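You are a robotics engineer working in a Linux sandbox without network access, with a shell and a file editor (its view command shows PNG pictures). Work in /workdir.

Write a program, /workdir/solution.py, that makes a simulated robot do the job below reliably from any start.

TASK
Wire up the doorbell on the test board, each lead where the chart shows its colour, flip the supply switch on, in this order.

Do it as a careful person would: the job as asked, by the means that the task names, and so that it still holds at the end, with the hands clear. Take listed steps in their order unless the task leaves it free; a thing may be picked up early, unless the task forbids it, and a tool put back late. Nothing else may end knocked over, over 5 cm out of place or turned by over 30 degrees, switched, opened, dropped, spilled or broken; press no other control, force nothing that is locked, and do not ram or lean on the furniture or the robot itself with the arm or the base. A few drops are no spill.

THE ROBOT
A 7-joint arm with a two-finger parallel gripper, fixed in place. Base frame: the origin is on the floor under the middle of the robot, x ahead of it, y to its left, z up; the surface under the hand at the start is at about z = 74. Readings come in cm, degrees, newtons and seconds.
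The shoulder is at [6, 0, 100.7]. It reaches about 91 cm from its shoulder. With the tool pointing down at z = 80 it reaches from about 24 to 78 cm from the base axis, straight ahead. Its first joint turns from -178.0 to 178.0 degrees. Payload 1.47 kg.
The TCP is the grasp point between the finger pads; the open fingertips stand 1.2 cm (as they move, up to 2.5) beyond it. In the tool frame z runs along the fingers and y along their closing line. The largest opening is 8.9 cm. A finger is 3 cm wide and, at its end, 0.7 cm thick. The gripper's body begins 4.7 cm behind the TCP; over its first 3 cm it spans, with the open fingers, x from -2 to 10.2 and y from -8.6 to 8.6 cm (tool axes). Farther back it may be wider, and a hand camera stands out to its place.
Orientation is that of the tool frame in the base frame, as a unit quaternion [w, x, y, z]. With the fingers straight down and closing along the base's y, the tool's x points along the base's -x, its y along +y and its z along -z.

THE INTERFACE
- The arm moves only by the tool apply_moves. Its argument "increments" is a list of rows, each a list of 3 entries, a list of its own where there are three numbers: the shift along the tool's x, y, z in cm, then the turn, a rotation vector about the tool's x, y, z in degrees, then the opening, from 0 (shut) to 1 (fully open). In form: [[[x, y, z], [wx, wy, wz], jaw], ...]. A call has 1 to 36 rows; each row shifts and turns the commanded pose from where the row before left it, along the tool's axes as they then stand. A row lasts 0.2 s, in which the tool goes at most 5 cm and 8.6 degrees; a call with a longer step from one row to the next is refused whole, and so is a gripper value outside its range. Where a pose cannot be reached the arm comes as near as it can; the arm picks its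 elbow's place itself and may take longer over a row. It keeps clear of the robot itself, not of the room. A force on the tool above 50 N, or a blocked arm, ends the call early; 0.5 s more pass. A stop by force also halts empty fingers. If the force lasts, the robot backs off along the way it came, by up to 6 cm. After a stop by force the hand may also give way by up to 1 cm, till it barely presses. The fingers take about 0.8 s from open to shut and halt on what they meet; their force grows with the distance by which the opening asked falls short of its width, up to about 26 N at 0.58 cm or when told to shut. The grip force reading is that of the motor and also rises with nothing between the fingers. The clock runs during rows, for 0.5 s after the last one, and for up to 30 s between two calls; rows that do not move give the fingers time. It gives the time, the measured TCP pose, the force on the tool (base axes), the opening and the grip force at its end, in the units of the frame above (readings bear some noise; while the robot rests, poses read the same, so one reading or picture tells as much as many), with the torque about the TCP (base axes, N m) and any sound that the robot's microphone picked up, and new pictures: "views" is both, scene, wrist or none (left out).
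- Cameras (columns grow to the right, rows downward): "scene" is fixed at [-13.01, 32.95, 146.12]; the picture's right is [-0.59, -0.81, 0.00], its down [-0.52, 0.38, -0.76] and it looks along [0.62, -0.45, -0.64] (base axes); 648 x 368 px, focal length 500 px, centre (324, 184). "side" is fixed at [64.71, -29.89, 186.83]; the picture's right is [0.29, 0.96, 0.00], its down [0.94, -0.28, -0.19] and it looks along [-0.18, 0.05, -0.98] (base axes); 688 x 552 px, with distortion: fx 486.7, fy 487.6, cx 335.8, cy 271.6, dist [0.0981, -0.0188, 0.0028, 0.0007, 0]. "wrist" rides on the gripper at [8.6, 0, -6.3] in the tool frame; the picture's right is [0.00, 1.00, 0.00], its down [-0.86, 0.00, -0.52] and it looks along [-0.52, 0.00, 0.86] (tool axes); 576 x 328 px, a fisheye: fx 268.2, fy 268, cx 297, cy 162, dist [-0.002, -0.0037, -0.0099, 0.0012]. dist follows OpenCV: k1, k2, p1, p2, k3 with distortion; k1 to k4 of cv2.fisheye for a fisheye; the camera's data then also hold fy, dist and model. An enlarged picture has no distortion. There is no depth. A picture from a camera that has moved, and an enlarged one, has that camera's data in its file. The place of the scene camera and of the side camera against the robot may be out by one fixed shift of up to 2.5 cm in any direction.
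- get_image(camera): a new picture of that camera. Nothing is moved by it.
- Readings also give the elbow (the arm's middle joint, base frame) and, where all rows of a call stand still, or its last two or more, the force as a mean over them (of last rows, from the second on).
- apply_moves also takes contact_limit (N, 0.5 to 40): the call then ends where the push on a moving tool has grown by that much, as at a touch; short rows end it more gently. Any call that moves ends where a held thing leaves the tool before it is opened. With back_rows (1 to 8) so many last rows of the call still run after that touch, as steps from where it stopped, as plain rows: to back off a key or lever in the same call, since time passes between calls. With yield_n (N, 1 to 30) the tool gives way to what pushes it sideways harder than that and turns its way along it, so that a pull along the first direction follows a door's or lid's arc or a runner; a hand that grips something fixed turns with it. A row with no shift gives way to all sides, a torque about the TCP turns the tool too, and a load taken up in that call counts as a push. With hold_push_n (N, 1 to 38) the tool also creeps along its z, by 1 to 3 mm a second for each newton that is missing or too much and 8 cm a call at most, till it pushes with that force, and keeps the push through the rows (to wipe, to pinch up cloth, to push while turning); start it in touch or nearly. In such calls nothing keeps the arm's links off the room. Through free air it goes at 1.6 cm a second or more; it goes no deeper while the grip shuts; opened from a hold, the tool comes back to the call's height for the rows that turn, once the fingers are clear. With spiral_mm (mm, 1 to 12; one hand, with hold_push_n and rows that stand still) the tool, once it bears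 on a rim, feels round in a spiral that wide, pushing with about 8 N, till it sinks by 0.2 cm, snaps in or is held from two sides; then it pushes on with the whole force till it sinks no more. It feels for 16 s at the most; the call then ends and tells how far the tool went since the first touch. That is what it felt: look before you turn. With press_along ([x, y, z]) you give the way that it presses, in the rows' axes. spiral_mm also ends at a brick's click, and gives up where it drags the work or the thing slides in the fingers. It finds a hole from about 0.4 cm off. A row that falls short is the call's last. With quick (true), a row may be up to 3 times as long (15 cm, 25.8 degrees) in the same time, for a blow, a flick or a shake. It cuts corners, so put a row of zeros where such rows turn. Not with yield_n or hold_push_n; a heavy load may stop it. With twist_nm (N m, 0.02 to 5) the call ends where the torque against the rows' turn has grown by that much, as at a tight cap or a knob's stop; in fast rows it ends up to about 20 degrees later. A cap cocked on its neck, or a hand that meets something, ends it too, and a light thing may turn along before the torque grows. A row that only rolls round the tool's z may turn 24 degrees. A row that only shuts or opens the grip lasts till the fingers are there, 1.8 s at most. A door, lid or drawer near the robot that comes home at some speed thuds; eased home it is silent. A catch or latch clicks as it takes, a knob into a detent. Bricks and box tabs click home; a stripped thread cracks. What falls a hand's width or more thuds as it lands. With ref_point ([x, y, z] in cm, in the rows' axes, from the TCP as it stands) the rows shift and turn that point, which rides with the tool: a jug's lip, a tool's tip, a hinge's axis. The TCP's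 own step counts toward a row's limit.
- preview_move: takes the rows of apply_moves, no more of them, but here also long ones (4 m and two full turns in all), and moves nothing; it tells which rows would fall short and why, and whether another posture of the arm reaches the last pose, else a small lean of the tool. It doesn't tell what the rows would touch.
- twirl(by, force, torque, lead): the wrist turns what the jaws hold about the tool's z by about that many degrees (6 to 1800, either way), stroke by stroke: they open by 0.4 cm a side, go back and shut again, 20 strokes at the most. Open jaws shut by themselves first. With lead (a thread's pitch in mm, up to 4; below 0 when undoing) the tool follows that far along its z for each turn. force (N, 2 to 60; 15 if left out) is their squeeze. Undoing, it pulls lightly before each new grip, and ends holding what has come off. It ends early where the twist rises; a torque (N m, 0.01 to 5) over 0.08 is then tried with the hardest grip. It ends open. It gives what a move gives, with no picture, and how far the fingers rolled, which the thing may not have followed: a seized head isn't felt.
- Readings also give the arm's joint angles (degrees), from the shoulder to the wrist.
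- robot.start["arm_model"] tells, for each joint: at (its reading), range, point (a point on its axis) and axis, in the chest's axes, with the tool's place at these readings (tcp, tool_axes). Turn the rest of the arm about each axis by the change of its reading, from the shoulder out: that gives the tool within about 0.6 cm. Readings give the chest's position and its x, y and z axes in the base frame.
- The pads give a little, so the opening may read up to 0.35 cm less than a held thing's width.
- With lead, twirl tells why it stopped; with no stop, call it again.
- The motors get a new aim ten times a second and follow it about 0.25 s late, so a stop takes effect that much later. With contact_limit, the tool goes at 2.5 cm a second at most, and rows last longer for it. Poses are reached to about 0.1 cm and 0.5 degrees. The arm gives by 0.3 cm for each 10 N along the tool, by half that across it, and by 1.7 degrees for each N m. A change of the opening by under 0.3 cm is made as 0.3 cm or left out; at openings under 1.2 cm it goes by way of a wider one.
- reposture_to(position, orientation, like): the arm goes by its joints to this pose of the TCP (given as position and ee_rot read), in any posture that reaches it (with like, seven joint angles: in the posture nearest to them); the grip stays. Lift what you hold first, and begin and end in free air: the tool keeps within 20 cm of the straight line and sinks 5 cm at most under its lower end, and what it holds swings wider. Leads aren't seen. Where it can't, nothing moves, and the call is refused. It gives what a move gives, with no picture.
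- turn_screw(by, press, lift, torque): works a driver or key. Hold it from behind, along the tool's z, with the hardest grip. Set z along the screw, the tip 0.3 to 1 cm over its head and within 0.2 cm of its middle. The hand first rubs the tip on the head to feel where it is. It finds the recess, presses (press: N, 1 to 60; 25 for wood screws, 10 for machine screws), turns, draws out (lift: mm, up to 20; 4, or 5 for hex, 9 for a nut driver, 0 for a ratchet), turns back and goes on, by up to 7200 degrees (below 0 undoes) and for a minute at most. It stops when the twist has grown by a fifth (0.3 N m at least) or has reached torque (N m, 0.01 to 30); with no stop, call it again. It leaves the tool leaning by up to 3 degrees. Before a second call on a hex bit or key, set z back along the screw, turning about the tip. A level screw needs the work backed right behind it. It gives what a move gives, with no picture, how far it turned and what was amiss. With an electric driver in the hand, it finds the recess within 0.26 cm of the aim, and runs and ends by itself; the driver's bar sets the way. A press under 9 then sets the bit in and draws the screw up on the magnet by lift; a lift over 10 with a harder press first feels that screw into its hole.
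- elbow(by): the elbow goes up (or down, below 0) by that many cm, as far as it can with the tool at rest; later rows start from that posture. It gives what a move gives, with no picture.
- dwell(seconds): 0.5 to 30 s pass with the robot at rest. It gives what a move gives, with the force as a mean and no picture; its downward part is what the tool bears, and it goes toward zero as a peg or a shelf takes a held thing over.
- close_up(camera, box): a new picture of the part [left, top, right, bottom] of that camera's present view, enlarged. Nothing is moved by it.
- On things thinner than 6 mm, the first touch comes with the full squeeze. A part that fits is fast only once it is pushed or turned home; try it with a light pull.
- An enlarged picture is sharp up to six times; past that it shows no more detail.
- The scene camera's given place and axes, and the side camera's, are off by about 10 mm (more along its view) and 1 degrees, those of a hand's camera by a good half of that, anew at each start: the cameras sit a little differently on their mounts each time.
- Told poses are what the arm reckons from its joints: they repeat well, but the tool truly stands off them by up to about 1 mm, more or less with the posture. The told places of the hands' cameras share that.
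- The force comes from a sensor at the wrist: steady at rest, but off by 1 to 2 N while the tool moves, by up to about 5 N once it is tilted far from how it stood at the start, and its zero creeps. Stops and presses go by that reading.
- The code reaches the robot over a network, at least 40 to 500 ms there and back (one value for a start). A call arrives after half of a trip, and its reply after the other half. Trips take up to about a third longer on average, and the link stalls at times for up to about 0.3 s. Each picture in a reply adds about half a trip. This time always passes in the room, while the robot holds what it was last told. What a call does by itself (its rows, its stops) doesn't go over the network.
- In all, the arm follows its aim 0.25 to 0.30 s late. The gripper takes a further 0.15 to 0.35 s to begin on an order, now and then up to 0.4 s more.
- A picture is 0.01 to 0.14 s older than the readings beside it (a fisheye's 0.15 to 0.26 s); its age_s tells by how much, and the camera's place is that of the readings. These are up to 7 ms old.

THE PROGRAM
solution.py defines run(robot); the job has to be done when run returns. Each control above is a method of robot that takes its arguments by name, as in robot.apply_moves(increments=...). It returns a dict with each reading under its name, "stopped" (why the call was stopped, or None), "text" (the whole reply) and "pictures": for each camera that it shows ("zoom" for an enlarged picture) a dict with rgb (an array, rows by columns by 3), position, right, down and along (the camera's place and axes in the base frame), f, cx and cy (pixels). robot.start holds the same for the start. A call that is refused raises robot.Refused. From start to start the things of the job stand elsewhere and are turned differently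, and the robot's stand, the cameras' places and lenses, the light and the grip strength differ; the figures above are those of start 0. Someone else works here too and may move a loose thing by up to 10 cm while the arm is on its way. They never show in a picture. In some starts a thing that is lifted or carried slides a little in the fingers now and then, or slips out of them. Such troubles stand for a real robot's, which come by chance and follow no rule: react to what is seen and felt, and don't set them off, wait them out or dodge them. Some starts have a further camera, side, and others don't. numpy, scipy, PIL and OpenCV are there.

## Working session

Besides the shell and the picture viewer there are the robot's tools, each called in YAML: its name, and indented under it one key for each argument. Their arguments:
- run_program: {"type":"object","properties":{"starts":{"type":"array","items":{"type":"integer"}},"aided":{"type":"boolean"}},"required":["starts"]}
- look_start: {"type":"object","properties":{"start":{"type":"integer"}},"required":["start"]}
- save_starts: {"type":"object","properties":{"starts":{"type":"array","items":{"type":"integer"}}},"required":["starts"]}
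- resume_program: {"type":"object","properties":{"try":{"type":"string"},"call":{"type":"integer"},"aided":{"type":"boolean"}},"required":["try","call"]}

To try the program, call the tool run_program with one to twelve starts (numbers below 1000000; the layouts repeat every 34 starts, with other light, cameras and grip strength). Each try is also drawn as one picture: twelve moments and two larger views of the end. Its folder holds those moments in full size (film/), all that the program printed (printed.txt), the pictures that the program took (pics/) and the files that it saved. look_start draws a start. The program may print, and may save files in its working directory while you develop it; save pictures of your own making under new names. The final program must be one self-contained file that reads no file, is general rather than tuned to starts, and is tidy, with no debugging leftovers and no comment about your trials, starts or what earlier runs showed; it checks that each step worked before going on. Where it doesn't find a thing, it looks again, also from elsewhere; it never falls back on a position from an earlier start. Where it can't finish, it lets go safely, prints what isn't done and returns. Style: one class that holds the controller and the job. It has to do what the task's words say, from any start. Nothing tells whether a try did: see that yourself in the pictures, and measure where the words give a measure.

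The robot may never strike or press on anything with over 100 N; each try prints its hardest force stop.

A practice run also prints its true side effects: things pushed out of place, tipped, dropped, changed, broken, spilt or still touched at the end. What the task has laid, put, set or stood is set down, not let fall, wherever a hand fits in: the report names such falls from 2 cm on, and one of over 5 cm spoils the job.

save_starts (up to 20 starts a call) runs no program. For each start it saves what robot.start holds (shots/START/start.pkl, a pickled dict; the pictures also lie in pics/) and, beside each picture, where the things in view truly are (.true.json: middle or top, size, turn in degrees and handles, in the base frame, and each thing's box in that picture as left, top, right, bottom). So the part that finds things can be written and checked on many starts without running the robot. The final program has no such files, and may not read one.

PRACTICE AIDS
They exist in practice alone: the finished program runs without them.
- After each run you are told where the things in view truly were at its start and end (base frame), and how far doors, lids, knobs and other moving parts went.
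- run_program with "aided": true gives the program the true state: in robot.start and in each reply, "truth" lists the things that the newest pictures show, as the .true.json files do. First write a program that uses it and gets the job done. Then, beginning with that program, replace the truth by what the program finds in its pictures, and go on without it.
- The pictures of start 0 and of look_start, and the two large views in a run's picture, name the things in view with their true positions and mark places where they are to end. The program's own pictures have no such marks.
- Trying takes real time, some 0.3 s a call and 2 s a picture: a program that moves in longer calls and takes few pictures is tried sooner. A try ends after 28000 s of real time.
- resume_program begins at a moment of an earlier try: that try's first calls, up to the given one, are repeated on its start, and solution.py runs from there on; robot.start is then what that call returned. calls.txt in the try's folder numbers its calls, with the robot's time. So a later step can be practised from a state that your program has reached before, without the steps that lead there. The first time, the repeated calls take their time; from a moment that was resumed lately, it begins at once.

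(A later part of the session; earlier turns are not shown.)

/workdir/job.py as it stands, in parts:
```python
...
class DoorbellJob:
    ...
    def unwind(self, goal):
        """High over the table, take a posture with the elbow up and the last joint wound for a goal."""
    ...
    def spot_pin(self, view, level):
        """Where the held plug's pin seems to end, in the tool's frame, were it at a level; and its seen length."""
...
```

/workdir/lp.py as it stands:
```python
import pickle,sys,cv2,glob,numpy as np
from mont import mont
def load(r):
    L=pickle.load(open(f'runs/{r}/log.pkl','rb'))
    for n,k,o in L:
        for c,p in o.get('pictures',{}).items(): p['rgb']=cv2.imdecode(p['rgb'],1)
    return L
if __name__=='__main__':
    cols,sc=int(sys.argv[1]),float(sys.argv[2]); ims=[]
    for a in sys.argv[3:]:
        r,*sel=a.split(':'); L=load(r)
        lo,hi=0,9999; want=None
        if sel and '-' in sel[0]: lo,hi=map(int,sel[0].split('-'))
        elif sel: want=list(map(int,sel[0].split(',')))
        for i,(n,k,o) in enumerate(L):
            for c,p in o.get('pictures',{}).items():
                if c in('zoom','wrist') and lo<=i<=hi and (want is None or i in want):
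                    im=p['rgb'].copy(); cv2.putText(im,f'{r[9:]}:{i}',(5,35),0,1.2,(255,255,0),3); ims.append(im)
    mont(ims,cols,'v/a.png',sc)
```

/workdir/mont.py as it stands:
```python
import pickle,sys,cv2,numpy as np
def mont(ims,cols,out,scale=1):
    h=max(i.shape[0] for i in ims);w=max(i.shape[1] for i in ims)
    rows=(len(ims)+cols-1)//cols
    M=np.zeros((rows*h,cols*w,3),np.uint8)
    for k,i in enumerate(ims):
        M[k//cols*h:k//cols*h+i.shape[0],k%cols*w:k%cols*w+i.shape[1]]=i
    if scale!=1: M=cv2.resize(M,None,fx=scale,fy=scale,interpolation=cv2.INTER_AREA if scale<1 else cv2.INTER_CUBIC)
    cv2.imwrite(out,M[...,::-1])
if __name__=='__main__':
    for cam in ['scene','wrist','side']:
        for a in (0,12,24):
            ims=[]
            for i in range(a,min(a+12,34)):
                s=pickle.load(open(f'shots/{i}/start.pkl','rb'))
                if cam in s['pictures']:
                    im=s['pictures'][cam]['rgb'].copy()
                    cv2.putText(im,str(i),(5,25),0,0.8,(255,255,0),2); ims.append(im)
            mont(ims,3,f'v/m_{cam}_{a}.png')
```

run_program:
  starts: [3,5,7,9,10,11,12,17,22,25,26,31]
  aided: true

```text
start 3: the program ran to its end; ended at 1715 s after 780 calls; force stops 0; side effects: none; picture: runs/010_start3/film.png
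truly, at the start (base frame, cm): patch lead middle [53.9, 34.5, 74.3]; banana plug middle [66.9, 39.3, 74.6], turned -82.0 degrees; banana plug middle [67.0, 33.5, 74.7], turned -76.0 degrees; patch lead middle [63.9, 27.0, 74.4]; banana plug middle [77.3, 26.9, 74.6], turned -103.0 degrees; banana plug middle [76.0, 20.7, 74.6], turned -106.0 degrees; patch lead middle [45.1, -36.4, 74.3]; banana plug middle [58.6, -35.8, 74.6], turned -101.0 degrees; banana plug middle [57.5, -41.9, 74.6], turned -101.0 degrees; patch lead middle [66.9, -42.4, 74.3]; banana plug middle [78.8, -35.4, 74.6], turned -79.0 degrees; banana plug middle [80.0, -41.5, 74.6], turned -79.0 degrees; supply switch middle [61.7, 0.7, 84.0], turned to -26.0 degrees (shut -26.0, open 26.0)
truly, at the end (base frame, cm): patch lead middle [48.0, 9.5, 77.8]; banana plug middle [56.2, 2.1, 79.0], turned -91.0 degrees; banana plug middle [56.2, 8.7, 79.0], turned -90.0 degrees; patch lead middle [50.4, 22.1, 77.3]; banana plug middle [56.1, 13.5, 79.0], turned -90.0 degrees; banana plug middle [45.6, 31.5, 74.8], turned -102.0 degrees; patch lead middle [45.5, -11.2, 76.3]; banana plug middle [56.3, -20.7, 79.0], turned -90.0 degrees; banana plug middle [56.3, -2.7, 79.0], turned -90.0 degrees; patch lead middle [44.7, -19.9, 76.6]; banana plug middle [56.3, -25.5, 79.0], turned -90.0 degrees; banana plug middle [56.3, -14.1, 79.0], turned -90.0 degrees; supply switch middle [61.7, 0.7, 84.0], turned to -26.0 degrees (shut -26.0, open 26.0)
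truly, parts that move: supply switch turns from -26 (shut) to 26 (open) degrees: -26 at the start, -26 to -26 on the way, -26 at the end
Stopped: the plugs do not go in. Not plugged: BELL 1. The supply is not switched on.
redP redP yelH12 yelP yelP blaP (push_in@192) blaP! (carry@207) blaH12! blaH0 blaP bluP (carry@293) bluH11! (carry@310) bluH11! (push_in@332) bluP! (push_in@359) bluP! (take@376) bluH6! (take@389) bluP! (take@402) bluP! bluH8 (take@432) bluP! (take@445) bluP! bluH5 (take@475) bluP! bluP! (carry@503) bluH12! (take@512) bluH15! bluP! (take@541) bluH13! (take@547) bluH16! (carry@559) bluH10! (take@575) bluH8! (take@588) bluH13! (take@600) bluH7! (push_in@617) bluP! (take@633) bluP! (carry@645) bluH7! (take@663) bluH18! bluH5 (take@693) bluP! (take@706) bluP! bluH4 (take@736) bluP! (take@749) bluP! bluH5 (take@779) bluP! | spirals 4 real 1502

start 5: the program ran to its end; ended at 1908 s after 831 calls; force stops 0; side effects: none; picture: runs/010_start5/film.png
truly, at the start (base frame, cm): patch lead middle [42.8, 42.7, 74.3]; banana plug middle [56.3, 41.5, 74.6], turned -109.0 degrees; banana plug middle [54.3, 35.6, 74.6], turned -109.0 degrees; patch lead middle [34.6, 20.2, 74.3]; banana plug middle [46.3, 27.1, 74.6], turned -73.0 degrees; banana plug middle [48.2, 21.2, 74.6], turned -73.0 degrees; patch lead middle [58.9, -20.8, 78.9]; banana plug middle [69.6, -21.9, 74.6], turned -104.0 degrees; banana plug middle [68.1, -28.0, 74.6], turned -104.0 degrees; patch lead middle [43.0, -39.7, 74.3]; banana plug middle [55.3, -45.5, 74.6], turned -128.0 degrees; banana plug middle [51.5, -50.4, 74.6], turned -128.0 degrees; supply switch middle [51.8, 0.7, 84.0], turned to -26.0 degrees (shut -26.0, open 26.0)
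truly, at the end (base frame, cm): patch lead middle [34.0, 6.3, 76.5]; banana plug middle [46.2, 2.1, 79.0], turned -90.0 degrees; banana plug middle [46.3, 8.7, 79.0], turned -90.0 degrees; patch lead middle [34.8, 1.0, 76.3]; banana plug middle [46.2, 13.5, 79.0], turned -90.0 degrees; banana plug middle [46.3, -9.3, 79.0], turned -90.0 degrees; patch lead middle [49.6, -24.6, 75.7]; banana plug middle [37.0, -32.1, 75.0], turned 171.0 degrees; banana plug middle [45.5, -17.5, 75.8], turned 93.0 degrees; patch lead middle [34.6, -20.1, 76.6]; banana plug middle [46.3, -25.5, 79.0], turned -90.0 degrees; banana plug middle [46.3, -14.1, 79.0], turned -90.0 degrees; supply switch middle [51.8, 0.7, 84.0], turned to -26.0 degrees (shut -26.0, open 26.0)
truly, parts that move: supply switch turns from -26 (shut) to 26 (open) degrees: -26 at the start, -26 to -26 on the way, -26 at the end
Stopped: the plugs do not go in. Not plugged: SUPPLY +, LAMP 1. The supply is not switched on.
(take@24) redP! yelP yelP (push_in@95) redP! (take@106) redP! (take@119) redP! (push_in@156) bluP! bluP bluH0 (take@206) bluP! (take@212) bluP! bluH4 (take@233) bluP! (take@239) bluP! (take@251) bluH4! (carry@265) bluH10! bluH12 (take@291) bluP! bluH5 bluP (push_in@365) blaP! (push_in@390) blaP! (push_in@415) blaP! blaP blaP redH0 (take@524) redP! redH4 redP! redP! redH4 redP! redP! redH5 redP! redH5 redP! redP! (carry@732) redH5! redP! redP! (carry@783) redH5! redP! (take@817) redP! (take@830) redP! | spirals 6 real 1390

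start 7: the program ran to its end; ended at 867 s after 413 calls; force stops 0; side effects: none; picture: runs/010_start7/film.png
truly, at the start (base frame, cm): patch lead middle [70.2, 26.3, 74.3]; banana plug middle [83.7, 27.4, 74.6], turned -99.0 degrees; banana plug middle [82.8, 21.3, 74.6], turned -99.0 degrees; patch lead middle [54.6, 26.8, 74.3]; banana plug middle [68.1, 27.7, 74.7], turned -99.0 degrees; banana plug middle [67.1, 21.6, 74.6], turned -99.0 degrees; patch lead middle [64.2, -32.6, 74.3]; banana plug middle [78.1, -31.4, 74.6], turned -118.0 degrees; banana plug middle [75.2, -36.8, 74.6], turned -118.0 degrees; patch lead middle [59.3, -51.0, 74.3]; banana plug middle [70.3, -43.1, 74.6], turned -68.0 degrees; banana plug middle [72.6, -48.9, 74.6], turned -68.0 degrees; supply switch middle [66.8, 0.7, 84.0], turned to -26.0 degrees (shut -26.0, open 26.0)
truly, at the end (base frame, cm): patch lead middle [49.1, 6.2, 76.6]; banana plug middle [61.3, 2.1, 79.0], turned -90.0 degrees; banana plug middle [61.3, 8.7, 79.0], turned -90.0 degrees; patch lead middle [51.4, 2.2, 77.2]; banana plug middle [61.3, -9.3, 79.0], turned -90.0 degrees; banana plug middle [61.3, 13.5, 79.0], turned -90.0 degrees; patch lead middle [53.1, -11.6, 78.0]; banana plug middle [61.3, -2.7, 79.0], turned -90.0 degrees; banana plug middle [61.3, -20.7, 79.0], turned -90.0 degrees; patch lead middle [49.5, -19.8, 77.0]; banana plug middle [61.3, -25.5, 79.0], turned -90.0 degrees; banana plug middle [61.3, -14.1, 79.0], turned -90.0 degrees; supply switch middle [66.8, -1.3, 84.0], turned to 25.9 degrees (shut -26.0, open 26.0)
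truly, parts that move: supply switch turns from -26 (shut) to 26 (open) degrees: -26 at the start, -26 to 25.9 on the way, 25.9 at the end
The doorbell is wired as charted and the supply is on.
bluH8 bluP bluP blaH7 blaP blaH0 blaP redH0 redP (take@225) redH0! (take@238) redH7! (take@244) redH20! (take@250) redH24! redH25 redH11 redP yelH11 (take@334) yelP! yelP yelH0 yelP | spirals 1 real 811

start 9: the program ran to its end; ended at 1099 s after 506 calls; force stops 0; side effects: none; picture: runs/010_start9/film.png
truly, at the start (base frame, cm): patch lead middle [53.1, 45.6, 74.3]; banana plug middle [66.2, 49.2, 74.6], turned -88.0 degrees; banana plug middle [66.4, 43.0, 74.6], turned -88.0 degrees; patch lead middle [73.9, 30.0, 74.3]; banana plug middle [85.5, 30.2, 74.6], turned -79.0 degrees; banana plug middle [86.6, 24.1, 74.6], turned -79.0 degrees; patch lead middle [54.9, -27.6, 74.3]; banana plug middle [68.3, -25.4, 74.6], turned -94.0 degrees; banana plug middle [67.9, -31.6, 74.6], turned -94.0 degrees; patch lead middle [48.2, -46.4, 74.3]; banana plug middle [59.2, -38.5, 74.6], turned -68.0 degrees; banana plug middle [61.6, -44.2, 74.6], turned -68.0 degrees; supply switch middle [66.8, 10.7, 84.0], turned to -26.0 degrees (shut -26.0, open 26.0)
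truly, at the end (base frame, cm): patch lead middle [49.5, 14.4, 75.9]; banana plug middle [61.3, 12.1, 79.0], turned -90.0 degrees; banana plug middle [61.3, 18.7, 79.0], turned -90.0 degrees; patch lead middle [51.5, 12.0, 77.5]; banana plug middle [60.6, 23.4, 78.9], turned -88.0 degrees; banana plug middle [61.3, 0.7, 79.0], turned 90.0 degrees; patch lead middle [51.2, -1.1, 76.2]; banana plug middle [61.3, 7.3, 79.0], turned -91.0 degrees; banana plug middle [61.3, -10.7, 79.0], turned -90.0 degrees; patch lead middle [49.6, -10.3, 76.7]; banana plug middle [61.3, -15.5, 79.0], turned -90.0 degrees; banana plug middle [61.3, -4.1, 79.0], turned -90.0 degrees; supply switch middle [66.8, 8.7, 84.0], turned to 25.9 degrees (shut -26.0, open 26.0)
truly, parts that move: supply switch turns from -26 (shut) to 26 (open) degrees: -26 at the start, -26 to 25.9 on the way, 25.9 at the end
The doorbell is wired as charted and the supply is on.
redP (take@54) redH8! redP yelP yelH4 yelP blaH4 (push_in@198) blaP! blaP blaH6 blaH5 blaP bluH17 bluP (push_in@346) bluP! (take@357) bluH10! (take@372) bluH11! (take@378) bluH20! (take@386) bluH8! (carry@400) bluH22! bluH13 (take@435) bluH6! (take@441) bluH9! (take@447) bluH11! bluH0 bluP | spirals 6 real 978

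start 10: the program ran to its end; ended at 695 s after 321 calls; force stops 0; side effects: none; picture: runs/010_start10/film.png
truly, at the start (base frame, cm): patch lead middle [64.5, 45.8, 74.3]; banana plug middle [78.0, 44.1, 74.6], turned -111.0 degrees; banana plug middle [75.8, 38.3, 74.6], turned -111.0 degrees; patch lead middle [47.5, 33.1, 74.3]; banana plug middle [61.1, 33.8, 74.6], turned -101.0 degrees; banana plug middle [59.9, 27.7, 74.6], turned -101.0 degrees; patch lead middle [51.8, -31.7, 74.5]; banana plug middle [64.5, -26.9, 74.6], turned -75.0 degrees; banana plug middle [63.9, -28.6, 74.8], turned -72.0 degrees; patch lead middle [55.8, -37.6, 74.3]; banana plug middle [69.0, -39.6, 74.6], turned -113.0 degrees; banana plug middle [66.4, -46.7, 74.6], turned -120.0 degrees; supply switch middle [61.7, 5.7, 84.0], turned to -26.0 degrees (shut -26.0, open 26.0)
truly, at the end (base frame, cm): patch lead middle [44.0, 10.8, 76.6]; banana plug middle [56.3, 7.1, 79.0], turned -90.0 degrees; banana plug middle [56.3, 13.7, 79.0], turned -90.0 degrees; patch lead middle [48.2, 6.5, 76.8]; banana plug middle [56.3, 18.5, 79.0], turned -90.0 degrees; banana plug middle [56.3, -4.3, 79.0], turned -90.0 degrees; patch lead middle [46.0, -6.5, 77.2]; banana plug middle [56.3, 2.3, 79.0], turned 76.0 degrees; banana plug middle [56.3, -15.7, 79.0], turned -90.0 degrees; patch lead middle [44.6, -14.3, 76.6]; banana plug middle [56.3, -20.5, 79.0], turned -90.0 degrees; banana plug middle [56.3, -9.1, 79.0], turned -90.0 degrees; supply switch middle [61.7, 3.7, 84.0], turned to 25.9 degrees (shut -26.0, open 26.0)
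truly, parts that move: supply switch turns from -26 (shut) to 26 (open) degrees: -26 at the start, -26 to 25.9 on the way, 25.9 at the end
The doorbell is wired as charted and the supply is on.
bluP bluP blaH16 blaP blaP yelH5 yelP yelP redH9 redP redH9 (take@280) redP! redP | spirals 4 real 639

start 11: the program ran to its end; ended at 1272 s after 622 calls; force stops 0; side effects: none; picture: runs/010_start11/film.png
truly, at the start (base frame, cm): patch lead middle [57.2, 20.8, 74.3]; banana plug middle [69.5, 25.9, 74.6], turned -88.0 degrees; banana plug middle [70.8, 19.8, 74.7], turned -81.0 degrees; patch lead middle [58.7, 16.9, 74.4]; banana plug middle [72.7, 13.7, 74.6], turned -117.0 degrees; banana plug middle [68.4, 8.6, 74.6], turned -108.0 degrees; patch lead middle [49.9, -47.4, 74.3]; banana plug middle [63.3, -45.4, 74.6], turned -95.0 degrees; banana plug middle [62.8, -51.6, 74.6], turned -95.0 degrees; patch lead middle [44.3, -69.1, 74.3]; banana plug middle [54.4, -60.0, 74.6], turned -61.0 degrees; banana plug middle [57.4, -65.4, 74.6], turned -61.0 degrees; supply switch middle [56.7, -9.3, 84.0], turned to -26.0 degrees (shut -26.0, open 26.0)
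truly, at the end (base frame, cm): patch lead middle [39.2, -6.6, 77.8]; banana plug middle [51.3, -7.9, 79.0], turned 90.0 degrees; banana plug middle [51.3, -1.3, 79.0], turned 120.0 degrees; patch lead middle [42.2, -7.7, 77.4]; banana plug middle [51.3, -19.3, 79.0], turned 46.0 degrees; banana plug middle [51.2, 3.5, 79.0], turned -90.0 degrees; patch lead middle [42.9, -18.9, 77.9]; banana plug middle [51.3, -12.7, 79.0], turned -90.0 degrees; banana plug middle [51.3, -30.7, 79.0], turned -90.0 degrees; patch lead middle [39.6, -30.2, 76.8]; banana plug middle [51.3, -35.5, 79.0], turned -90.0 degrees; banana plug middle [51.3, -24.1, 79.0], turned -90.0 degrees; supply switch middle [56.7, -11.3, 84.0], turned to 25.9 degrees (shut -26.0, open 26.0)
truly, parts that move: supply switch turns from -26 (shut) to 26 (open) degrees: -26 at the start, -26 to 25.9 on the way, 25.9 at the end
The doorbell is wired as charted and the supply is on.
bluP (push_in@62) bluP! (take@80) bluP! bluH5 (take@110) bluP! (take@123) bluP! bluH4 (take@155) bluP! (take@168) bluP! (take@182) bluH5! bluH12 (take@212) bluP! (take@225) bluP! (carry@239) bluH7! bluH5 (take@272) bluP! (take@285) bluP! bluH5 bluH4 (take@332) bluP! (take@345) bluP! bluH7 bluP blaP blaP redH8 redP redH8 redP yelH0 yelP yelH14 yelP | spirals 6 real 1060

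start 12: the program ran to its end; ended at 1254 s after 602 calls; force stops 0; side effects: none; picture: runs/010_start12/film.png
truly, at the start (base frame, cm): patch lead middle [47.8, 45.9, 74.3]; banana plug middle [61.1, 48.4, 74.6], turned -93.0 degrees; banana plug middle [60.8, 42.2, 74.6], turned -93.0 degrees; patch lead middle [66.5, 26.5, 74.3]; banana plug middle [76.7, 32.8, 74.6], turned -51.0 degrees; banana plug middle [80.5, 27.9, 74.6], turned -51.0 degrees; patch lead middle [56.8, -33.6, 74.3]; banana plug middle [69.6, -29.1, 74.6], turned -76.0 degrees; banana plug middle [69.9, -32.9, 74.6], turned -78.0 degrees; patch lead middle [65.9, -41.5, 74.3]; banana plug middle [79.5, -42.0, 74.6], turned -103.0 degrees; banana plug middle [77.8, -48.0, 74.6], turned -106.0 degrees; supply switch middle [66.8, 5.7, 84.0], turned to -26.0 degrees (shut -26.0, open 26.0)
truly, at the end (base frame, cm): patch lead middle [56.0, 3.4, 77.2]; banana plug middle [61.3, 7.1, 79.0], turned -90.0 degrees; banana plug middle [61.3, 13.7, 79.0], turned -90.0 degrees; patch lead middle [54.9, 3.5, 77.4]; banana plug middle [60.9, 18.5, 79.0], turned -89.0 degrees; banana plug middle [61.3, -4.3, 79.0], turned -90.0 degrees; patch lead middle [51.9, -7.0, 76.4]; banana plug middle [61.3, -15.7, 79.0], turned -90.0 degrees; banana plug middle [61.3, 2.3, 79.0], turned -90.0 degrees; patch lead middle [49.6, -15.3, 76.7]; banana plug middle [61.3, -20.5, 79.0], turned -90.0 degrees; banana plug middle [61.3, -9.1, 79.0], turned -90.0 degrees; supply switch middle [66.8, 3.7, 84.0], turned to 25.9 degrees (shut -26.0, open 26.0)
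truly, parts that move: supply switch turns from -26 (shut) to 26 (open) degrees: -26 at the start, -26 to 25.9 on the way, 25.9 at the end
The doorbell is wired as charted and the supply is on.
redH8 redP redP yelH15 yelP yelP blaP blaP bluH8 bluP bluH16 (carry@286) bluH6! (carry@303) bluH11! (carry@318) bluH12! (carry@335) bluH9! bluH8 (take@361) bluP! bluH4 (take@382) bluP! (take@388) bluP! (carry@400) bluH8! (carry@415) bluH10! (carry@430) bluH12! (carry@445) bluH15! (carry@460) bluH12! (carry@475) bluH7! (carry@492) bluH17! (carry@509) bluH5! (carry@524) bluH8! (carry@541) bluH10! (take@559) bluH6! bluP | spirals 2 real 1071

start 17: the program ran to its end; ended at 1563 s after 727 calls; force stops 2, the hardest at 79 N; side effects: none; picture: runs/010_start17/film.png
truly, at the start (base frame, cm): patch lead middle [42.9, 23.5, 74.3]; banana plug middle [55.8, 27.6, 74.6], turned -86.0 degrees; banana plug middle [56.3, 21.4, 74.6], turned -86.0 degrees; patch lead middle [55.7, 24.8, 74.4]; banana plug middle [69.2, 25.7, 74.6], turned -103.0 degrees; banana plug middle [67.8, 19.7, 74.6], turned -103.0 degrees; patch lead middle [54.5, -40.9, 74.3]; banana plug middle [68.0, -39.9, 74.6], turned -99.0 degrees; banana plug middle [67.1, -46.0, 74.6], turned -99.0 degrees; patch lead middle [67.0, -43.6, 74.3]; banana plug middle [80.8, -41.2, 74.6], turned -109.0 degrees; banana plug middle [78.8, -47.0, 74.6], turned -109.0 degrees; supply switch middle [61.7, -4.3, 84.0], turned to -26.0 degrees (shut -26.0, open 26.0)
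truly, at the end (base frame, cm): patch lead middle [42.9, 23.5, 74.3]; banana plug middle [55.9, 27.3, 74.6], turned -88.0 degrees; banana plug middle [56.3, 21.4, 74.6], turned -86.0 degrees; patch lead middle [46.0, -2.1, 77.6]; banana plug middle [56.3, -14.3, 79.0], turned -90.0 degrees; banana plug middle [56.3, 8.5, 79.0], turned -90.0 degrees; patch lead middle [45.8, -16.4, 77.0]; banana plug middle [56.3, -25.7, 79.0], turned -90.0 degrees; banana plug middle [56.3, -7.7, 79.0], turned -90.0 degrees; patch lead middle [41.5, -25.7, 75.9]; banana plug middle [56.1, -30.5, 79.0], turned -90.0 degrees; banana plug middle [36.1, -19.6, 64.0], turned 38.0 degrees; supply switch middle [61.7, -4.3, 84.0], turned to -26.0 degrees (shut -26.0, open 26.0)
truly, parts that move: supply switch turns from -26 (shut) to 26 (open) degrees: -26 at the start, -26 to -26 on the way, -26 at the end
Stopped: the plugs do not go in. Not plugged: PUSH 2, SUPPLY -, BELL 2. The supply is not switched on.
bluP bluP redH11 (take@106) blaP! redH8 redP (take@158) redH4! redH7 (take@185) redH4! redH7 redP yelH5 (push_in@265) yelP! (take@274) yelH0! yelH0 yelP (take@328) yelP! yelH5 (take@356) yelP! (take@369) yelP! (take@381) yelH11! (carry@393) yelH14! (take@409) yelP! (take@422) yelP! yelH5 (take@450) yelP! yelH5 (take@478) yelP! (take@491) yelP! yelH4 yelH4 yelH4 yelH4 (take@564) yelP! (take@577) yelP! yelH5 yelH6 (take@620) yelP! (take@633) yelP! yelH7 (take@665) yelP! yelH4 (take@693) yelP! yelH4 (carry@720) yelH14! | spirals 0 real 1251

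start 22: the program ran to its end; ended at 579 s after 244 calls; force stops 0; side effects: none; picture: runs/010_start22/film.png
truly, at the start (base frame, cm): patch lead middle [41.5, 53.1, 74.3]; banana plug middle [54.8, 50.8, 74.6], turned -113.0 degrees; banana plug middle [52.4, 45.1, 74.6], turned -113.0 degrees; patch lead middle [40.7, 39.6, 74.3]; banana plug middle [54.2, 38.7, 74.6], turned -107.0 degrees; banana plug middle [52.4, 32.8, 74.6], turned -107.0 degrees; patch lead middle [56.1, -23.2, 74.3]; banana plug middle [66.5, -15.7, 74.6], turned -119.0 degrees; banana plug middle [63.5, -21.1, 74.6], turned -119.0 degrees; patch lead middle [49.0, -39.5, 74.3]; banana plug middle [62.3, -36.6, 74.6], turned -91.0 degrees; banana plug middle [62.1, -42.8, 74.6], turned -91.0 degrees; supply switch middle [51.8, 10.7, 84.0], turned to -26.0 degrees (shut -26.0, open 26.0)
truly, at the end (base frame, cm): patch lead middle [34.0, 16.2, 76.6]; banana plug middle [46.3, 12.1, 79.0], turned -90.0 degrees; banana plug middle [46.3, 18.7, 79.0], turned -90.0 degrees; patch lead middle [38.6, 11.3, 76.9]; banana plug middle [46.3, 23.5, 79.0], turned -90.0 degrees; banana plug middle [46.3, 0.7, 79.0], turned -90.0 degrees; patch lead middle [37.3, -2.6, 77.0]; banana plug middle [46.3, -10.7, 79.0], turned -90.0 degrees; banana plug middle [46.3, 7.3, 79.0], turned -90.0 degrees; patch lead middle [34.7, -10.7, 76.3]; banana plug middle [46.3, -15.5, 79.0], turned -90.0 degrees; banana plug middle [46.3, -4.1, 79.0], turned -90.0 degrees; supply switch middle [51.8, 8.7, 84.0], turned to 25.9 degrees (shut -26.0, open 26.0); wiring chart middle [78.8, 11.8, 87.3], turned -70.0 degrees
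truly, parts that move: supply switch turns from -26 (shut) to 26 (open) degrees: -26 at the start, -26 to 25.9 on the way, 25.9 at the end
The doorbell is wired as charted and the supply is on.
bluP bluP blaP blaP yelP yelP redP redP | spirals 2 real 560

start 25: the program ran to its end; ended at 1890 s after 876 calls; force stops 2, the hardest at 58 N; side effects: none; picture: runs/010_start25/film.png
truly, at the start (base frame, cm): patch lead middle [48.1, 42.8, 74.3]; banana plug middle [61.7, 42.8, 74.6], turned -103.0 degrees; banana plug middle [60.3, 36.8, 74.6], turned -103.0 degrees; patch lead middle [55.5, 31.0, 74.3]; banana plug middle [68.9, 29.0, 74.6], turned -112.0 degrees; banana plug middle [66.6, 23.3, 74.6], turned -112.0 degrees; patch lead middle [63.1, -32.2, 74.3]; banana plug middle [75.4, -27.6, 74.6], turned -124.0 degrees; banana plug middle [71.9, -32.8, 74.7], turned -124.0 degrees; patch lead middle [66.8, -43.9, 74.3]; banana plug middle [79.4, -38.8, 74.6], turned -81.0 degrees; banana plug middle [80.4, -44.9, 74.6], turned -81.0 degrees; supply switch middle [61.8, 0.7, 84.0], turned to -26.0 degrees (shut -26.0, open 26.0)
truly, at the end (base frame, cm): patch lead middle [55.1, 5.2, 79.7]; banana plug middle [56.3, 2.1, 79.0], turned -90.0 degrees; banana plug middle [56.2, 8.7, 79.0], turned -90.0 degrees; patch lead middle [48.9, 7.0, 77.1]; banana plug middle [56.2, -9.3, 79.0], turned -90.0 degrees; banana plug middle [56.0, 13.5, 79.0], turned -90.0 degrees; patch lead middle [43.5, -16.2, 76.1]; banana plug middle [41.1, -8.3, 74.8], turned 74.0 degrees; banana plug middle [56.3, -20.7, 79.0], turned -90.0 degrees; patch lead middle [66.8, -43.9, 74.3]; banana plug middle [79.4, -38.8, 74.6], turned -81.0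 degrees; banana plug middle [80.4, -44.9, 74.6], turned -81.0 degrees; supply switch middle [61.8, 0.7, 84.0], turned to -26.0 degrees (shut -26.0, open 26.0)
truly, parts that move: supply switch turns from -26 (shut) to 26 (open) degrees: -26 at the start, -26 to -26 on the way, -26 at the end
Stopped: the plugs do not go in. Not plugged: SUPPLY +, BELL 2, LAMP 2. The supply is not switched on.
bluP bluP blaP (push_in@117) blaP! (push_in@144) blaP! (push_in@169) blaP! (carry@186) blaH5! (take@198) blaH12! (carry@210) blaH14! (carry@225) blaH13! (take@240) blaH11! blaH12 blaH8 (take@283) blaP! blaH8 (take@313) blaP! (take@326) blaP! (carry@340) blaH8! blaH7 blaP redH0 redP (take@448) redH10! redH0 (push_in@495) redP! (push_in@524) redP! redH6 (push_in@567) redP! redH6 (push_in@611) redP! redH5 (push_in@644) redP! redH6 redH5 (push_in@698) redP! redH5 redH7 redH5 (push_in@768) redP! redH5 redH6 redH5 redH5 (push_in@857) redP! redH5 | spirals 7 real 1705

start 26: the program ran to its end; ended at 828 s after 354 calls; force stops 0; side effects: none; picture: runs/010_start26/film.png
truly, at the start (base frame, cm): patch lead middle [45.8, 34.3, 74.3]; banana plug middle [54.7, 44.6, 74.6], turned -54.0 degrees; banana plug middle [58.3, 39.6, 74.6], turned -54.0 degrees; patch lead middle [66.0, 20.5, 78.2]; banana plug middle [77.4, 23.0, 74.6], turned -91.0 degrees; banana plug middle [77.3, 16.8, 74.6], turned -91.0 degrees; patch lead middle [51.6, -30.5, 74.3]; banana plug middle [64.9, -28.1, 74.6], turned -93.0 degrees; banana plug middle [64.6, -34.3, 74.6], turned -93.0 degrees; patch lead middle [51.2, -50.9, 74.3]; banana plug middle [61.0, -41.6, 74.6], turned -60.0 degrees; banana plug middle [64.1, -46.9, 74.6], turned -60.0 degrees; supply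 switch middle [61.8, 5.7, 84.0], turned to -26.0 degrees (shut -26.0, open 26.0)
truly, at the end (base frame, cm): patch lead middle [44.0, 10.0, 76.5]; banana plug middle [56.3, 7.1, 79.0], turned -90.0 degrees; banana plug middle [56.3, 13.7, 79.0], turned -90.0 degrees; patch lead middle [47.8, 6.0, 78.0]; banana plug middle [56.3, -4.3, 79.0], turned 68.0 degrees; banana plug middle [56.3, 18.5, 79.0], turned -102.0 degrees; patch lead middle [44.2, -5.7, 76.2]; banana plug middle [56.3, 2.3, 79.0], turned -90.0 degrees; banana plug middle [56.3, -15.7, 79.0], turned -90.0 degrees; patch lead middle [44.6, -15.3, 76.7]; banana plug middle [56.3, -20.5, 79.0], turned -90.0 degrees; banana plug middle [56.3, -9.1, 79.0], turned -90.0 degrees; supply switch middle [61.8, 3.7, 84.0], turned to 25.9 degrees (shut -26.0, open 26.0)
truly, parts that move: supply switch turns from -26 (shut) to 26 (open) degrees: -26 at the start, -26 to 25.9 on the way, 25.9 at the end
The doorbell is wired as charted and the supply is on.
redP redH10 redH5 redP blaP blaP bluH0 bluP bluH0 bluP (push_in@269) yelP! yelP yelH4 yelP | spirals 0 real 735

start 31: the program ran to its end; ended at 1204 s after 528 calls; force stops 0; side effects: none; picture: runs/010_start31/film.png
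truly, at the start (base frame, cm): patch lead middle [58.9, 37.9, 74.3]; banana plug middle [70.5, 45.0, 74.6], turned -71.0 degrees; banana plug middle [72.4, 39.2, 74.6], turned -71.0 degrees; patch lead middle [56.1, 33.2, 74.3]; banana plug middle [69.5, 34.8, 74.7], turned -99.0 degrees; banana plug middle [68.8, 28.6, 74.6], turned -97.0 degrees; patch lead middle [62.4, -27.1, 74.7]; banana plug middle [73.3, -18.6, 74.6], turned -81.0 degrees; banana plug middle [74.3, -24.7, 74.6], turned -81.0 degrees; patch lead middle [60.8, -40.0, 74.3]; banana plug middle [74.0, -36.9, 74.6], turned -90.0 degrees; banana plug middle [74.0, -43.1, 74.6], turned -90.0 degrees; supply switch middle [61.7, 5.7, 84.0], turned to -26.0 degrees (shut -26.0, open 26.0)
truly, at the end (base frame, cm): patch lead middle [45.0, 6.9, 76.4]; banana plug middle [56.3, 13.7, 79.0], turned -90.0 degrees; banana plug middle [56.3, 7.1, 79.0], turned -90.0 degrees; patch lead middle [47.2, 6.6, 77.3]; banana plug middle [56.3, -4.3, 79.0], turned -90.0 degrees; banana plug middle [56.3, 18.5, 79.0], turned -90.0 degrees; patch lead middle [50.9, -9.3, 78.4]; banana plug middle [56.3, 2.3, 79.0], turned 126.0 degrees; banana plug middle [56.2, -15.7, 79.0], turned -90.0 degrees; patch lead middle [44.8, -15.7, 76.7]; banana plug middle [56.3, -20.5, 79.0], turned -90.0 degrees; banana plug middle [56.3, -9.1, 79.0], turned -90.0 degrees; supply switch middle [61.7, 3.7, 84.0], turned to 25.9 degrees (shut -26.0, open 26.0)
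truly, parts that move: supply switch turns from -26 (shut) to 26 (open) degrees: -26 at the start, -26 to 25.9 on the way, 25.9 at the end
The doorbell is wired as charted and the supply is on.
bluP bluH0 (take@67) bluH10! bluH6 bluH4 bluH7 bluH5 bluH7 bluH4 bluH5 (take@186) bluH6! bluH9 bluH6 bluP blaP (take@279) blaH0! blaH0 blaP redH0 redP (take@382) redH6! (carry@400) redH9! redP yelH8 yelP yelH5 yelP | spirals 0 real 1124
```

```bash
cd /workdir; cat > tr.sh <<'E'
#!/bin/bash
# tr.sh run lo hi
awk -v lo=$2 -v hi=$3 '{s=$1; sub(/#/,"",s); split(s,a,"-"); if (a[2]+0>=lo && a[2]+0<=hi) print}' runs/$1/trace.txt | grep -vE " (plug_in|haul|put_down\(\)|unwind.*|spot_mouth) ->" | sed 's/^ *//' | cut -c1-${4:-150}
E
chmod +x tr.sh; ./tr.sh 010_start3 270 405 120; python3 lp.py 4 0.7 010_start3:278-402
```

```text
#271-270 spot_pin(v,1.88) -> ([-4.12,-0.01,1.88],1.12) w1.33
#271-271 carry -> True w1.29
#275-274 spot_pin(v,1.88) -> ([-4.3,-0.02,1.88],1.26) w1.29
#272-279 push_in(0,[-4.12,-0.01,1.88]) -> True w1.33
#285-284 spot_leads -> <blue[-2,25,39]0.88 blue[-2,18,-1]0.66> w8.87
#282-284 next_plan() -> <blue cost 44 rope 12 at [-13,18,-170,0,0] open 2.6 goal [-18,36]> w8.87
#288-287 spot_leads -> <> w2.65
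#288-291 touch_down -> -0.01 w2.65
#285-292 take -> True w0.24
#293-293 carry -> False w0.24
#300-299 spot_leads -> <blue[-2,25,42]0.83> w8.87
#297-299 next_plan() -> <blue cost 39 rope 11 at [-10,18,-143,0,0] open 2.6 goal [-18,34]> w8.87
#305-304 spot_leads -> <> w2.55
#305-308 touch_down -> -0.01 w2.55
#300-309 take -> True w0.37
#310-310 carry -> False w0.31
#317-316 spot_leads -> <blue[-7,30,45]0.87> w8.87
#314-316 next_plan() -> <blue cost 6 rope 0 at [-8,30,45,0,0] open 3.0 goal None> w8.87
#322-321 spot_leads -> <blue[-7,30,46]0.99> w2.96
#322-325 touch_down -> -0.03 w2.96
#317-326 take -> True w1.33
#329-328 spot_pin(v,1.88) -> ([-4.18,0,1.88],1.14) w1.33
#329-329 carry -> True w1.29
#333-332 spot_pin(v,1.88) -> ([-4.7,-0.01,1.88],1.60) w1.29
#330-332 push_in(4,[-4.18,0,1.88]) -> False w1.29
#339-338 spot_leads -> <blue[-10,-4,-114]0.94> w8.87
#336-338 next_plan() -> <blue cost 3 rope 0 at [-10,-4,246,0,0] open 2.1 goal None> w8.87
#344-343 spot_leads -> <blue[-10,-4,-110]0.89> w2.04
#344-347 touch_down -> -0.04 w2.04
#339-348 take -> True w1.29
#351-350 spot_pin(v,1.91) -> ([-3.74,0.02,1.91],0.54) w1.29
#351-351 carry -> True w1.33
#355-354 spot_pin(v,1.91) -> ([-3.78,-0.03,1.91],0.60) w1.33
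#352-359 push_in(4,[-3.74,0.02,1.91]) -> False w1.29
#366-365 spot_leads -> <blue[-6,-2,-19]0.84> w8.84
#363-365 next_plan() -> <blue cost 31 rope 6 at [-12,1,129,0,0] open 2.6 goal [-18,8]> w8.84
#371-370 spot_leads -> <blue[-6,-2,-20]1.00> w2.58
#371-374 touch_down -> 0.34 w2.58
#366-376 take -> False w2.58
#380-379 spot_leads -> <blue[-6,-2,-23]0.82> w8.87
#377-379 next_plan() -> <blue cost 6 rope 0 at [-7,-2,337,0,0] open 2.1 goal None> w8.87
#383-382 spot_leads -> <blue[-6,-3,-22]0.91> w2.07
#383-386 touch_down -> -0.03 w2.07
#380-389 take -> False w2.07
#393-392 spot_leads -> <blue[-6,-2,-23]0.88> w8.87
#390-392 next_plan() -> <blue cost 31 rope 0 at [-7,-2,337,0,0] open 2.1 goal None> w8.87
#396-395 spot_leads -> <blue[-6,-2,-23]0.90> w2.11
#396-399 touch_down -> -0.01 w2.11
#393-402 take -> False w2.07
#406-405 spot_leads -> <blue[-6,-2,-24]0.89 blue[-14,9,-113]0.63> w8.84
#403-405 next_plan() -> <blue cost 33 rope 9 at [-13,3,125,0,0] open 2.6 goal [-18,10]> w8.84
```

View /workdir/v/a.png

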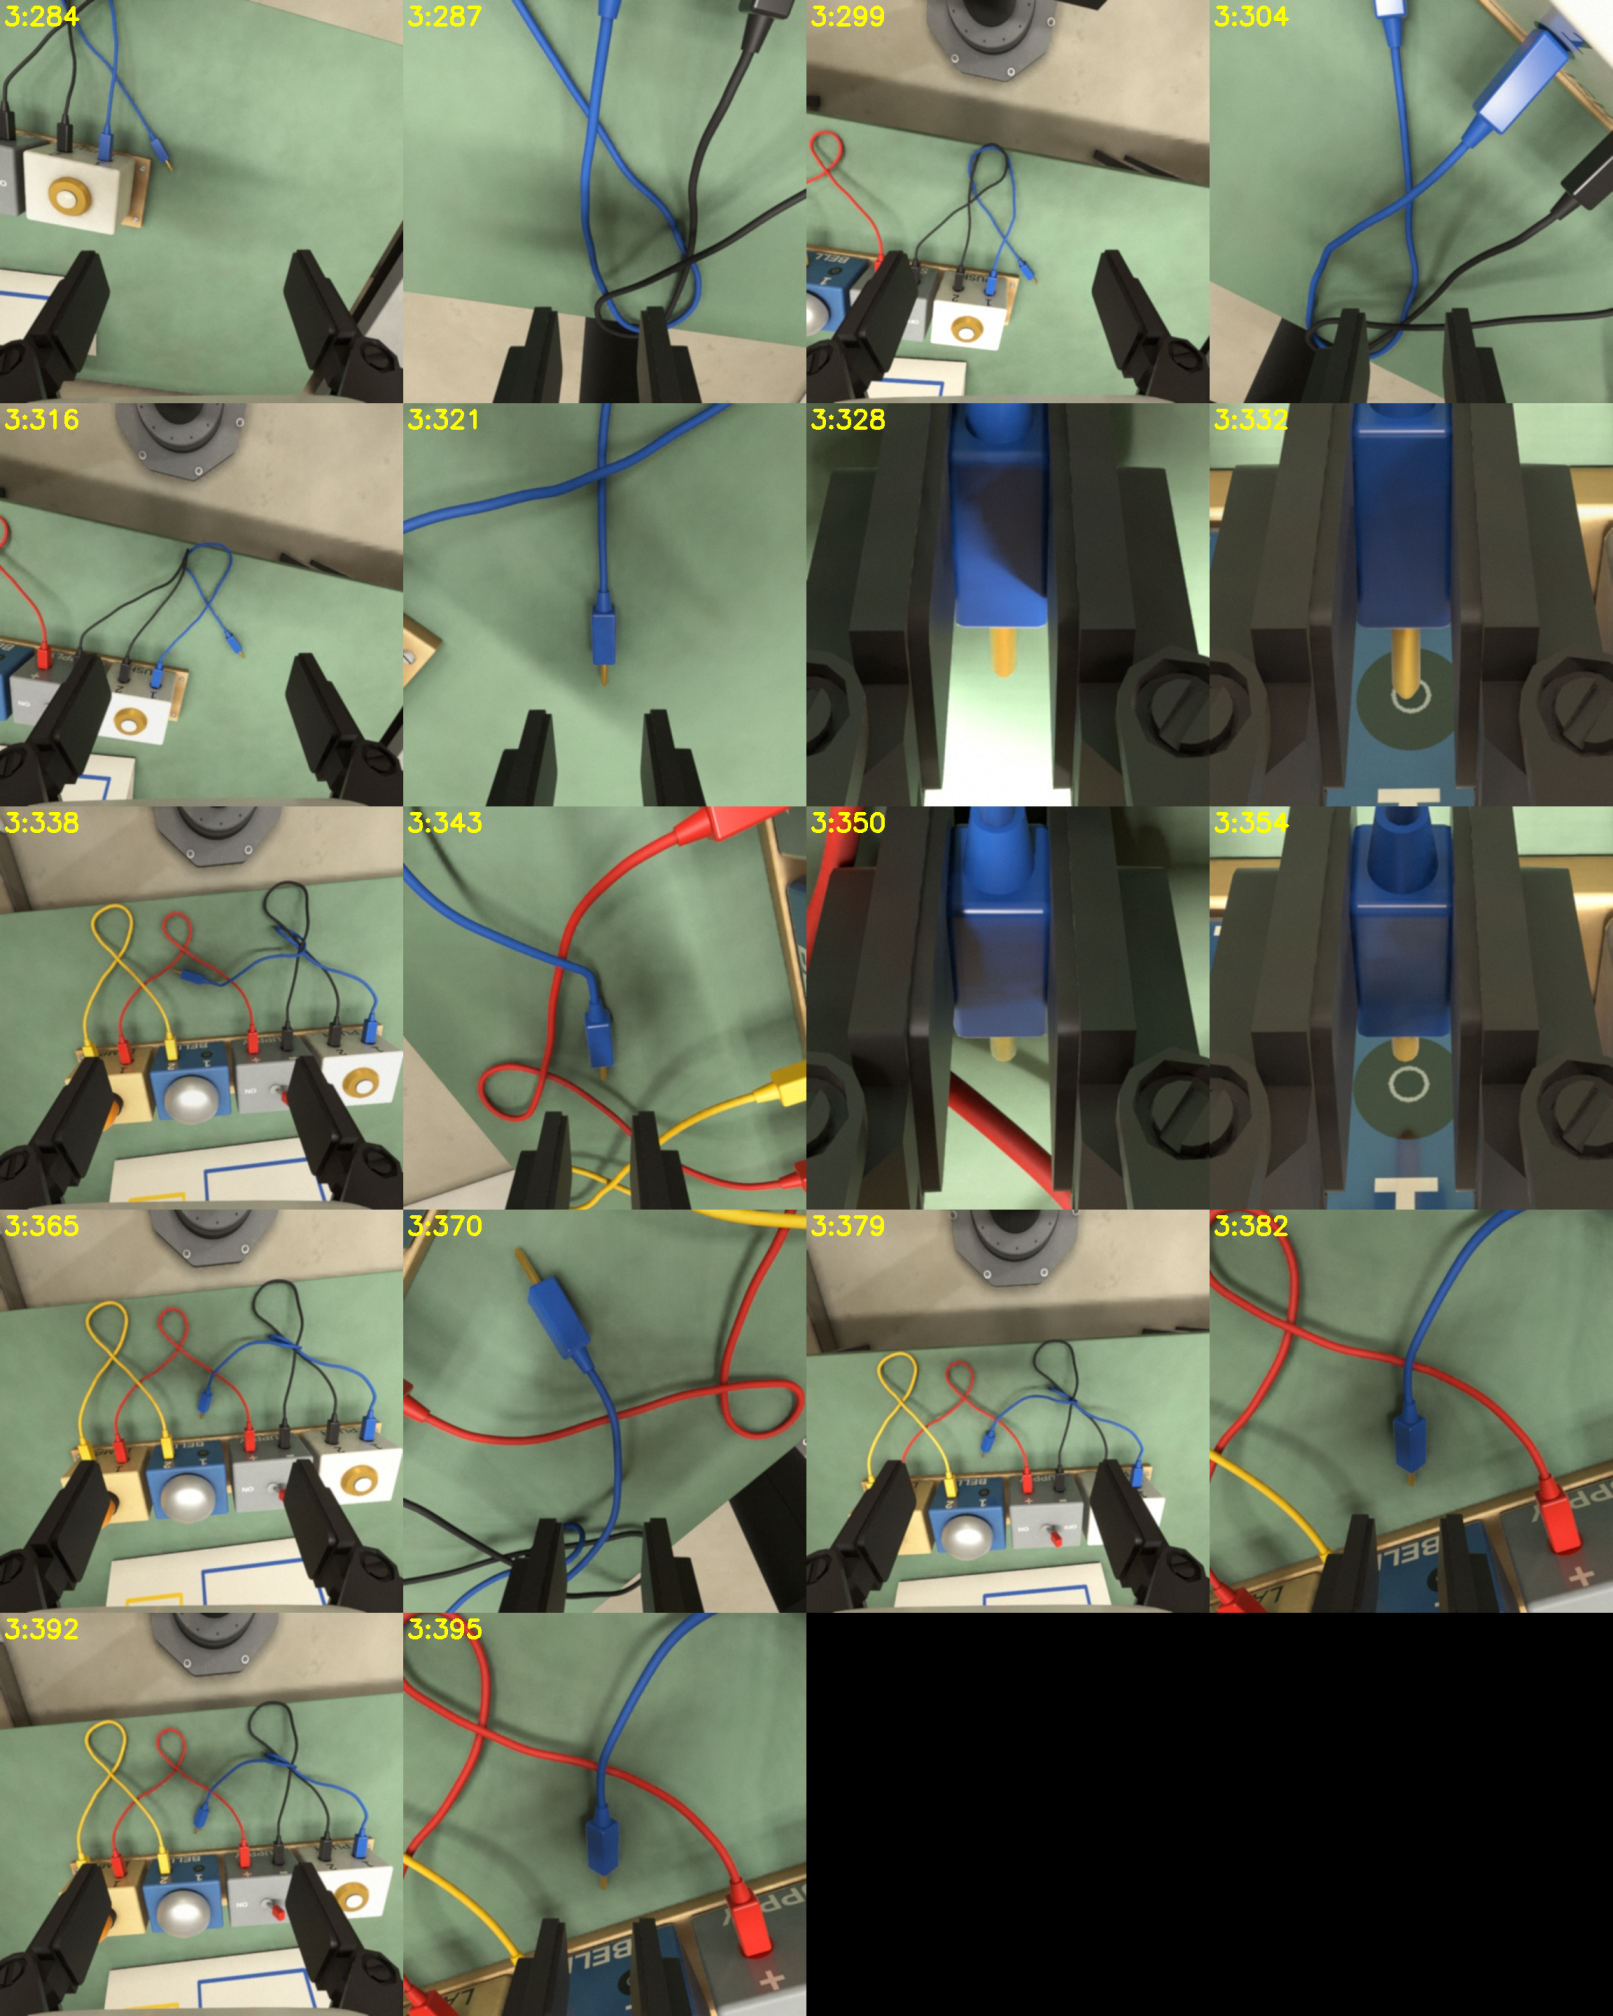

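```bash
cd /workdir; cat > st.py <<'E'
import glob,re,sys,os
for r in sorted(glob.glob('runs/'+sys.argv[1])):
    T=open(r+'/trace.txt').read().splitlines(); out=[]; pins=[]; mz=''
    for l in T:
        m=re.search(r'#\d+-(\d+) spot_pin.*-> (?:\(\[(.*?),(.*?),.*\],(.*?)\)|None) w(.*)',l)
        if ' take ' in l: pins=[]; mz=''
        if m: pins.append(m.groups())
        m=re.search(r'spot_mouth -> \[.*,(.*)\]',l)
        if m: mz=m[1]
        if 'push_in' in l and len(pins)==2:
            a,b=pins
            if b[1] is None: out.append(f'{b[0]}:None'); continue
            dt,dl=float(a[1])-float(b[1]),float(b[3])-float(a[3])
            out.append((f'{b[0]}:{dt:+.2f},{dl:+.2f}' if max(abs(dt),abs(dl))>0.1 else '.')+(f'(len{a[3]})' if abs(float(a[3])-1.1)>0.15 else '')+('' if 'True' in l else '!'))
    print(r[14:],*out)
E
python3 st.py '010*'; grep -h spot_mouth runs/010*/trace.txt | sed 's/.*\[//; s/\].*//' | python3 -c "
import sys,numpy as np
a=np.array([list(map(float,l.split(','))) for l in sys.stdin]); print(a.mean(0),a.std(0),np.abs(a).max(0))"
python3 - <<'E'
import pickle,glob,collections,re
C=collections.Counter()
for r in sorted(glob.glob('runs/010*')):
    L=pickle.load(open(r+'/log.pkl','rb'))
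    for i,(n,k,o) in enumerate(L):
        s=o.get('stopped')
        if s:
            C[re.sub(r'[-\d.]+','#',s)[:150]]+=1
            if not k.get('contact_limit') and not k.get('hold_push_n'): print(r[14:],i,s[:110])
        for l in o.get('text','').splitlines():
            if 'heard' in l:
                C[l]+=1
                if 'snap' not in l and 'click' not in l: print(r[14:],i,l)
for k,v in C.most_common(): print(v,k)
E
```

```text
10 . . . . . . . .
11 . 62:-0.50,-0.50! 381:+0.26,+0.10 406:+0.18,+0.20 . . . . .
12 . . . . . . . .
17 . . . . 258:+0.24,+0.18! .
22 . . . . . . . .
25 . 61:+0.18,+0.14 . .! .(len0.42)! .(len0.48)! . . .! .! .(len0.62)! .(len0.58)! 698:+2.06,+0.00(len0.46)! .(len0.64)! .(len0.86)!
26 . . . . . . 262:+0.20,+0.20! . .
3 . . . . 159:+0.12,+0.00 185:+0.14,+0.14! . 274:+0.18,+0.14 332:+0.52,+0.46! .(len0.54)! 617:None
31 . 235:+0.12,+0.04 . 313:+0.08,+0.12 . . . .
5 . . 88:+0.06,+0.14! 149:+0.24,+0.26! . 323:-0.14,-0.04 358:+0.24,+0.26! .(len0.84)! .(len0.76)! .(len0.72) .
7 . . . . . . . .
9 . . . . .! . . . 346:+0.60,+0.22! .
[ 0.         -0.01283019 -0.06141509] [0.         0.02251853 0.05131182] [0.   0.09 0.28]
11 65 heard: thud
17 724 stopped in row 4: the force on the tool passed its limit at 79 N (the readings are from after the stop); the c
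17 725 stopped in row 3: the force on the tool passed its limit at 64 N (the readings are from after the stop); the c
25 190 stopped in row 8: the force on the tool passed its limit at 57 N (the readings are from after the stop); the c
25 191 stopped in row 3: the force on the tool passed its limit at 58 N (the readings are from after the stop); the c
3 195 heard: thud
441 stopped in row #: the force on the tool changed by as much as was asked; the commanded pose now lies on the row's line, as far along as the tool got
87 heard: snap
35 stopped in row #: it sank and bears again, or is held from two sides; the commanded pose is now the measured one
8 heard: click
4 stopped in row #: the force on the tool passed its limit at # N (the readings are from after the stop); the commanded pose is now the measured one
2 heard: thud
2 stopped in row #: the held thing left the tool; the commanded pose is now the measured one
```

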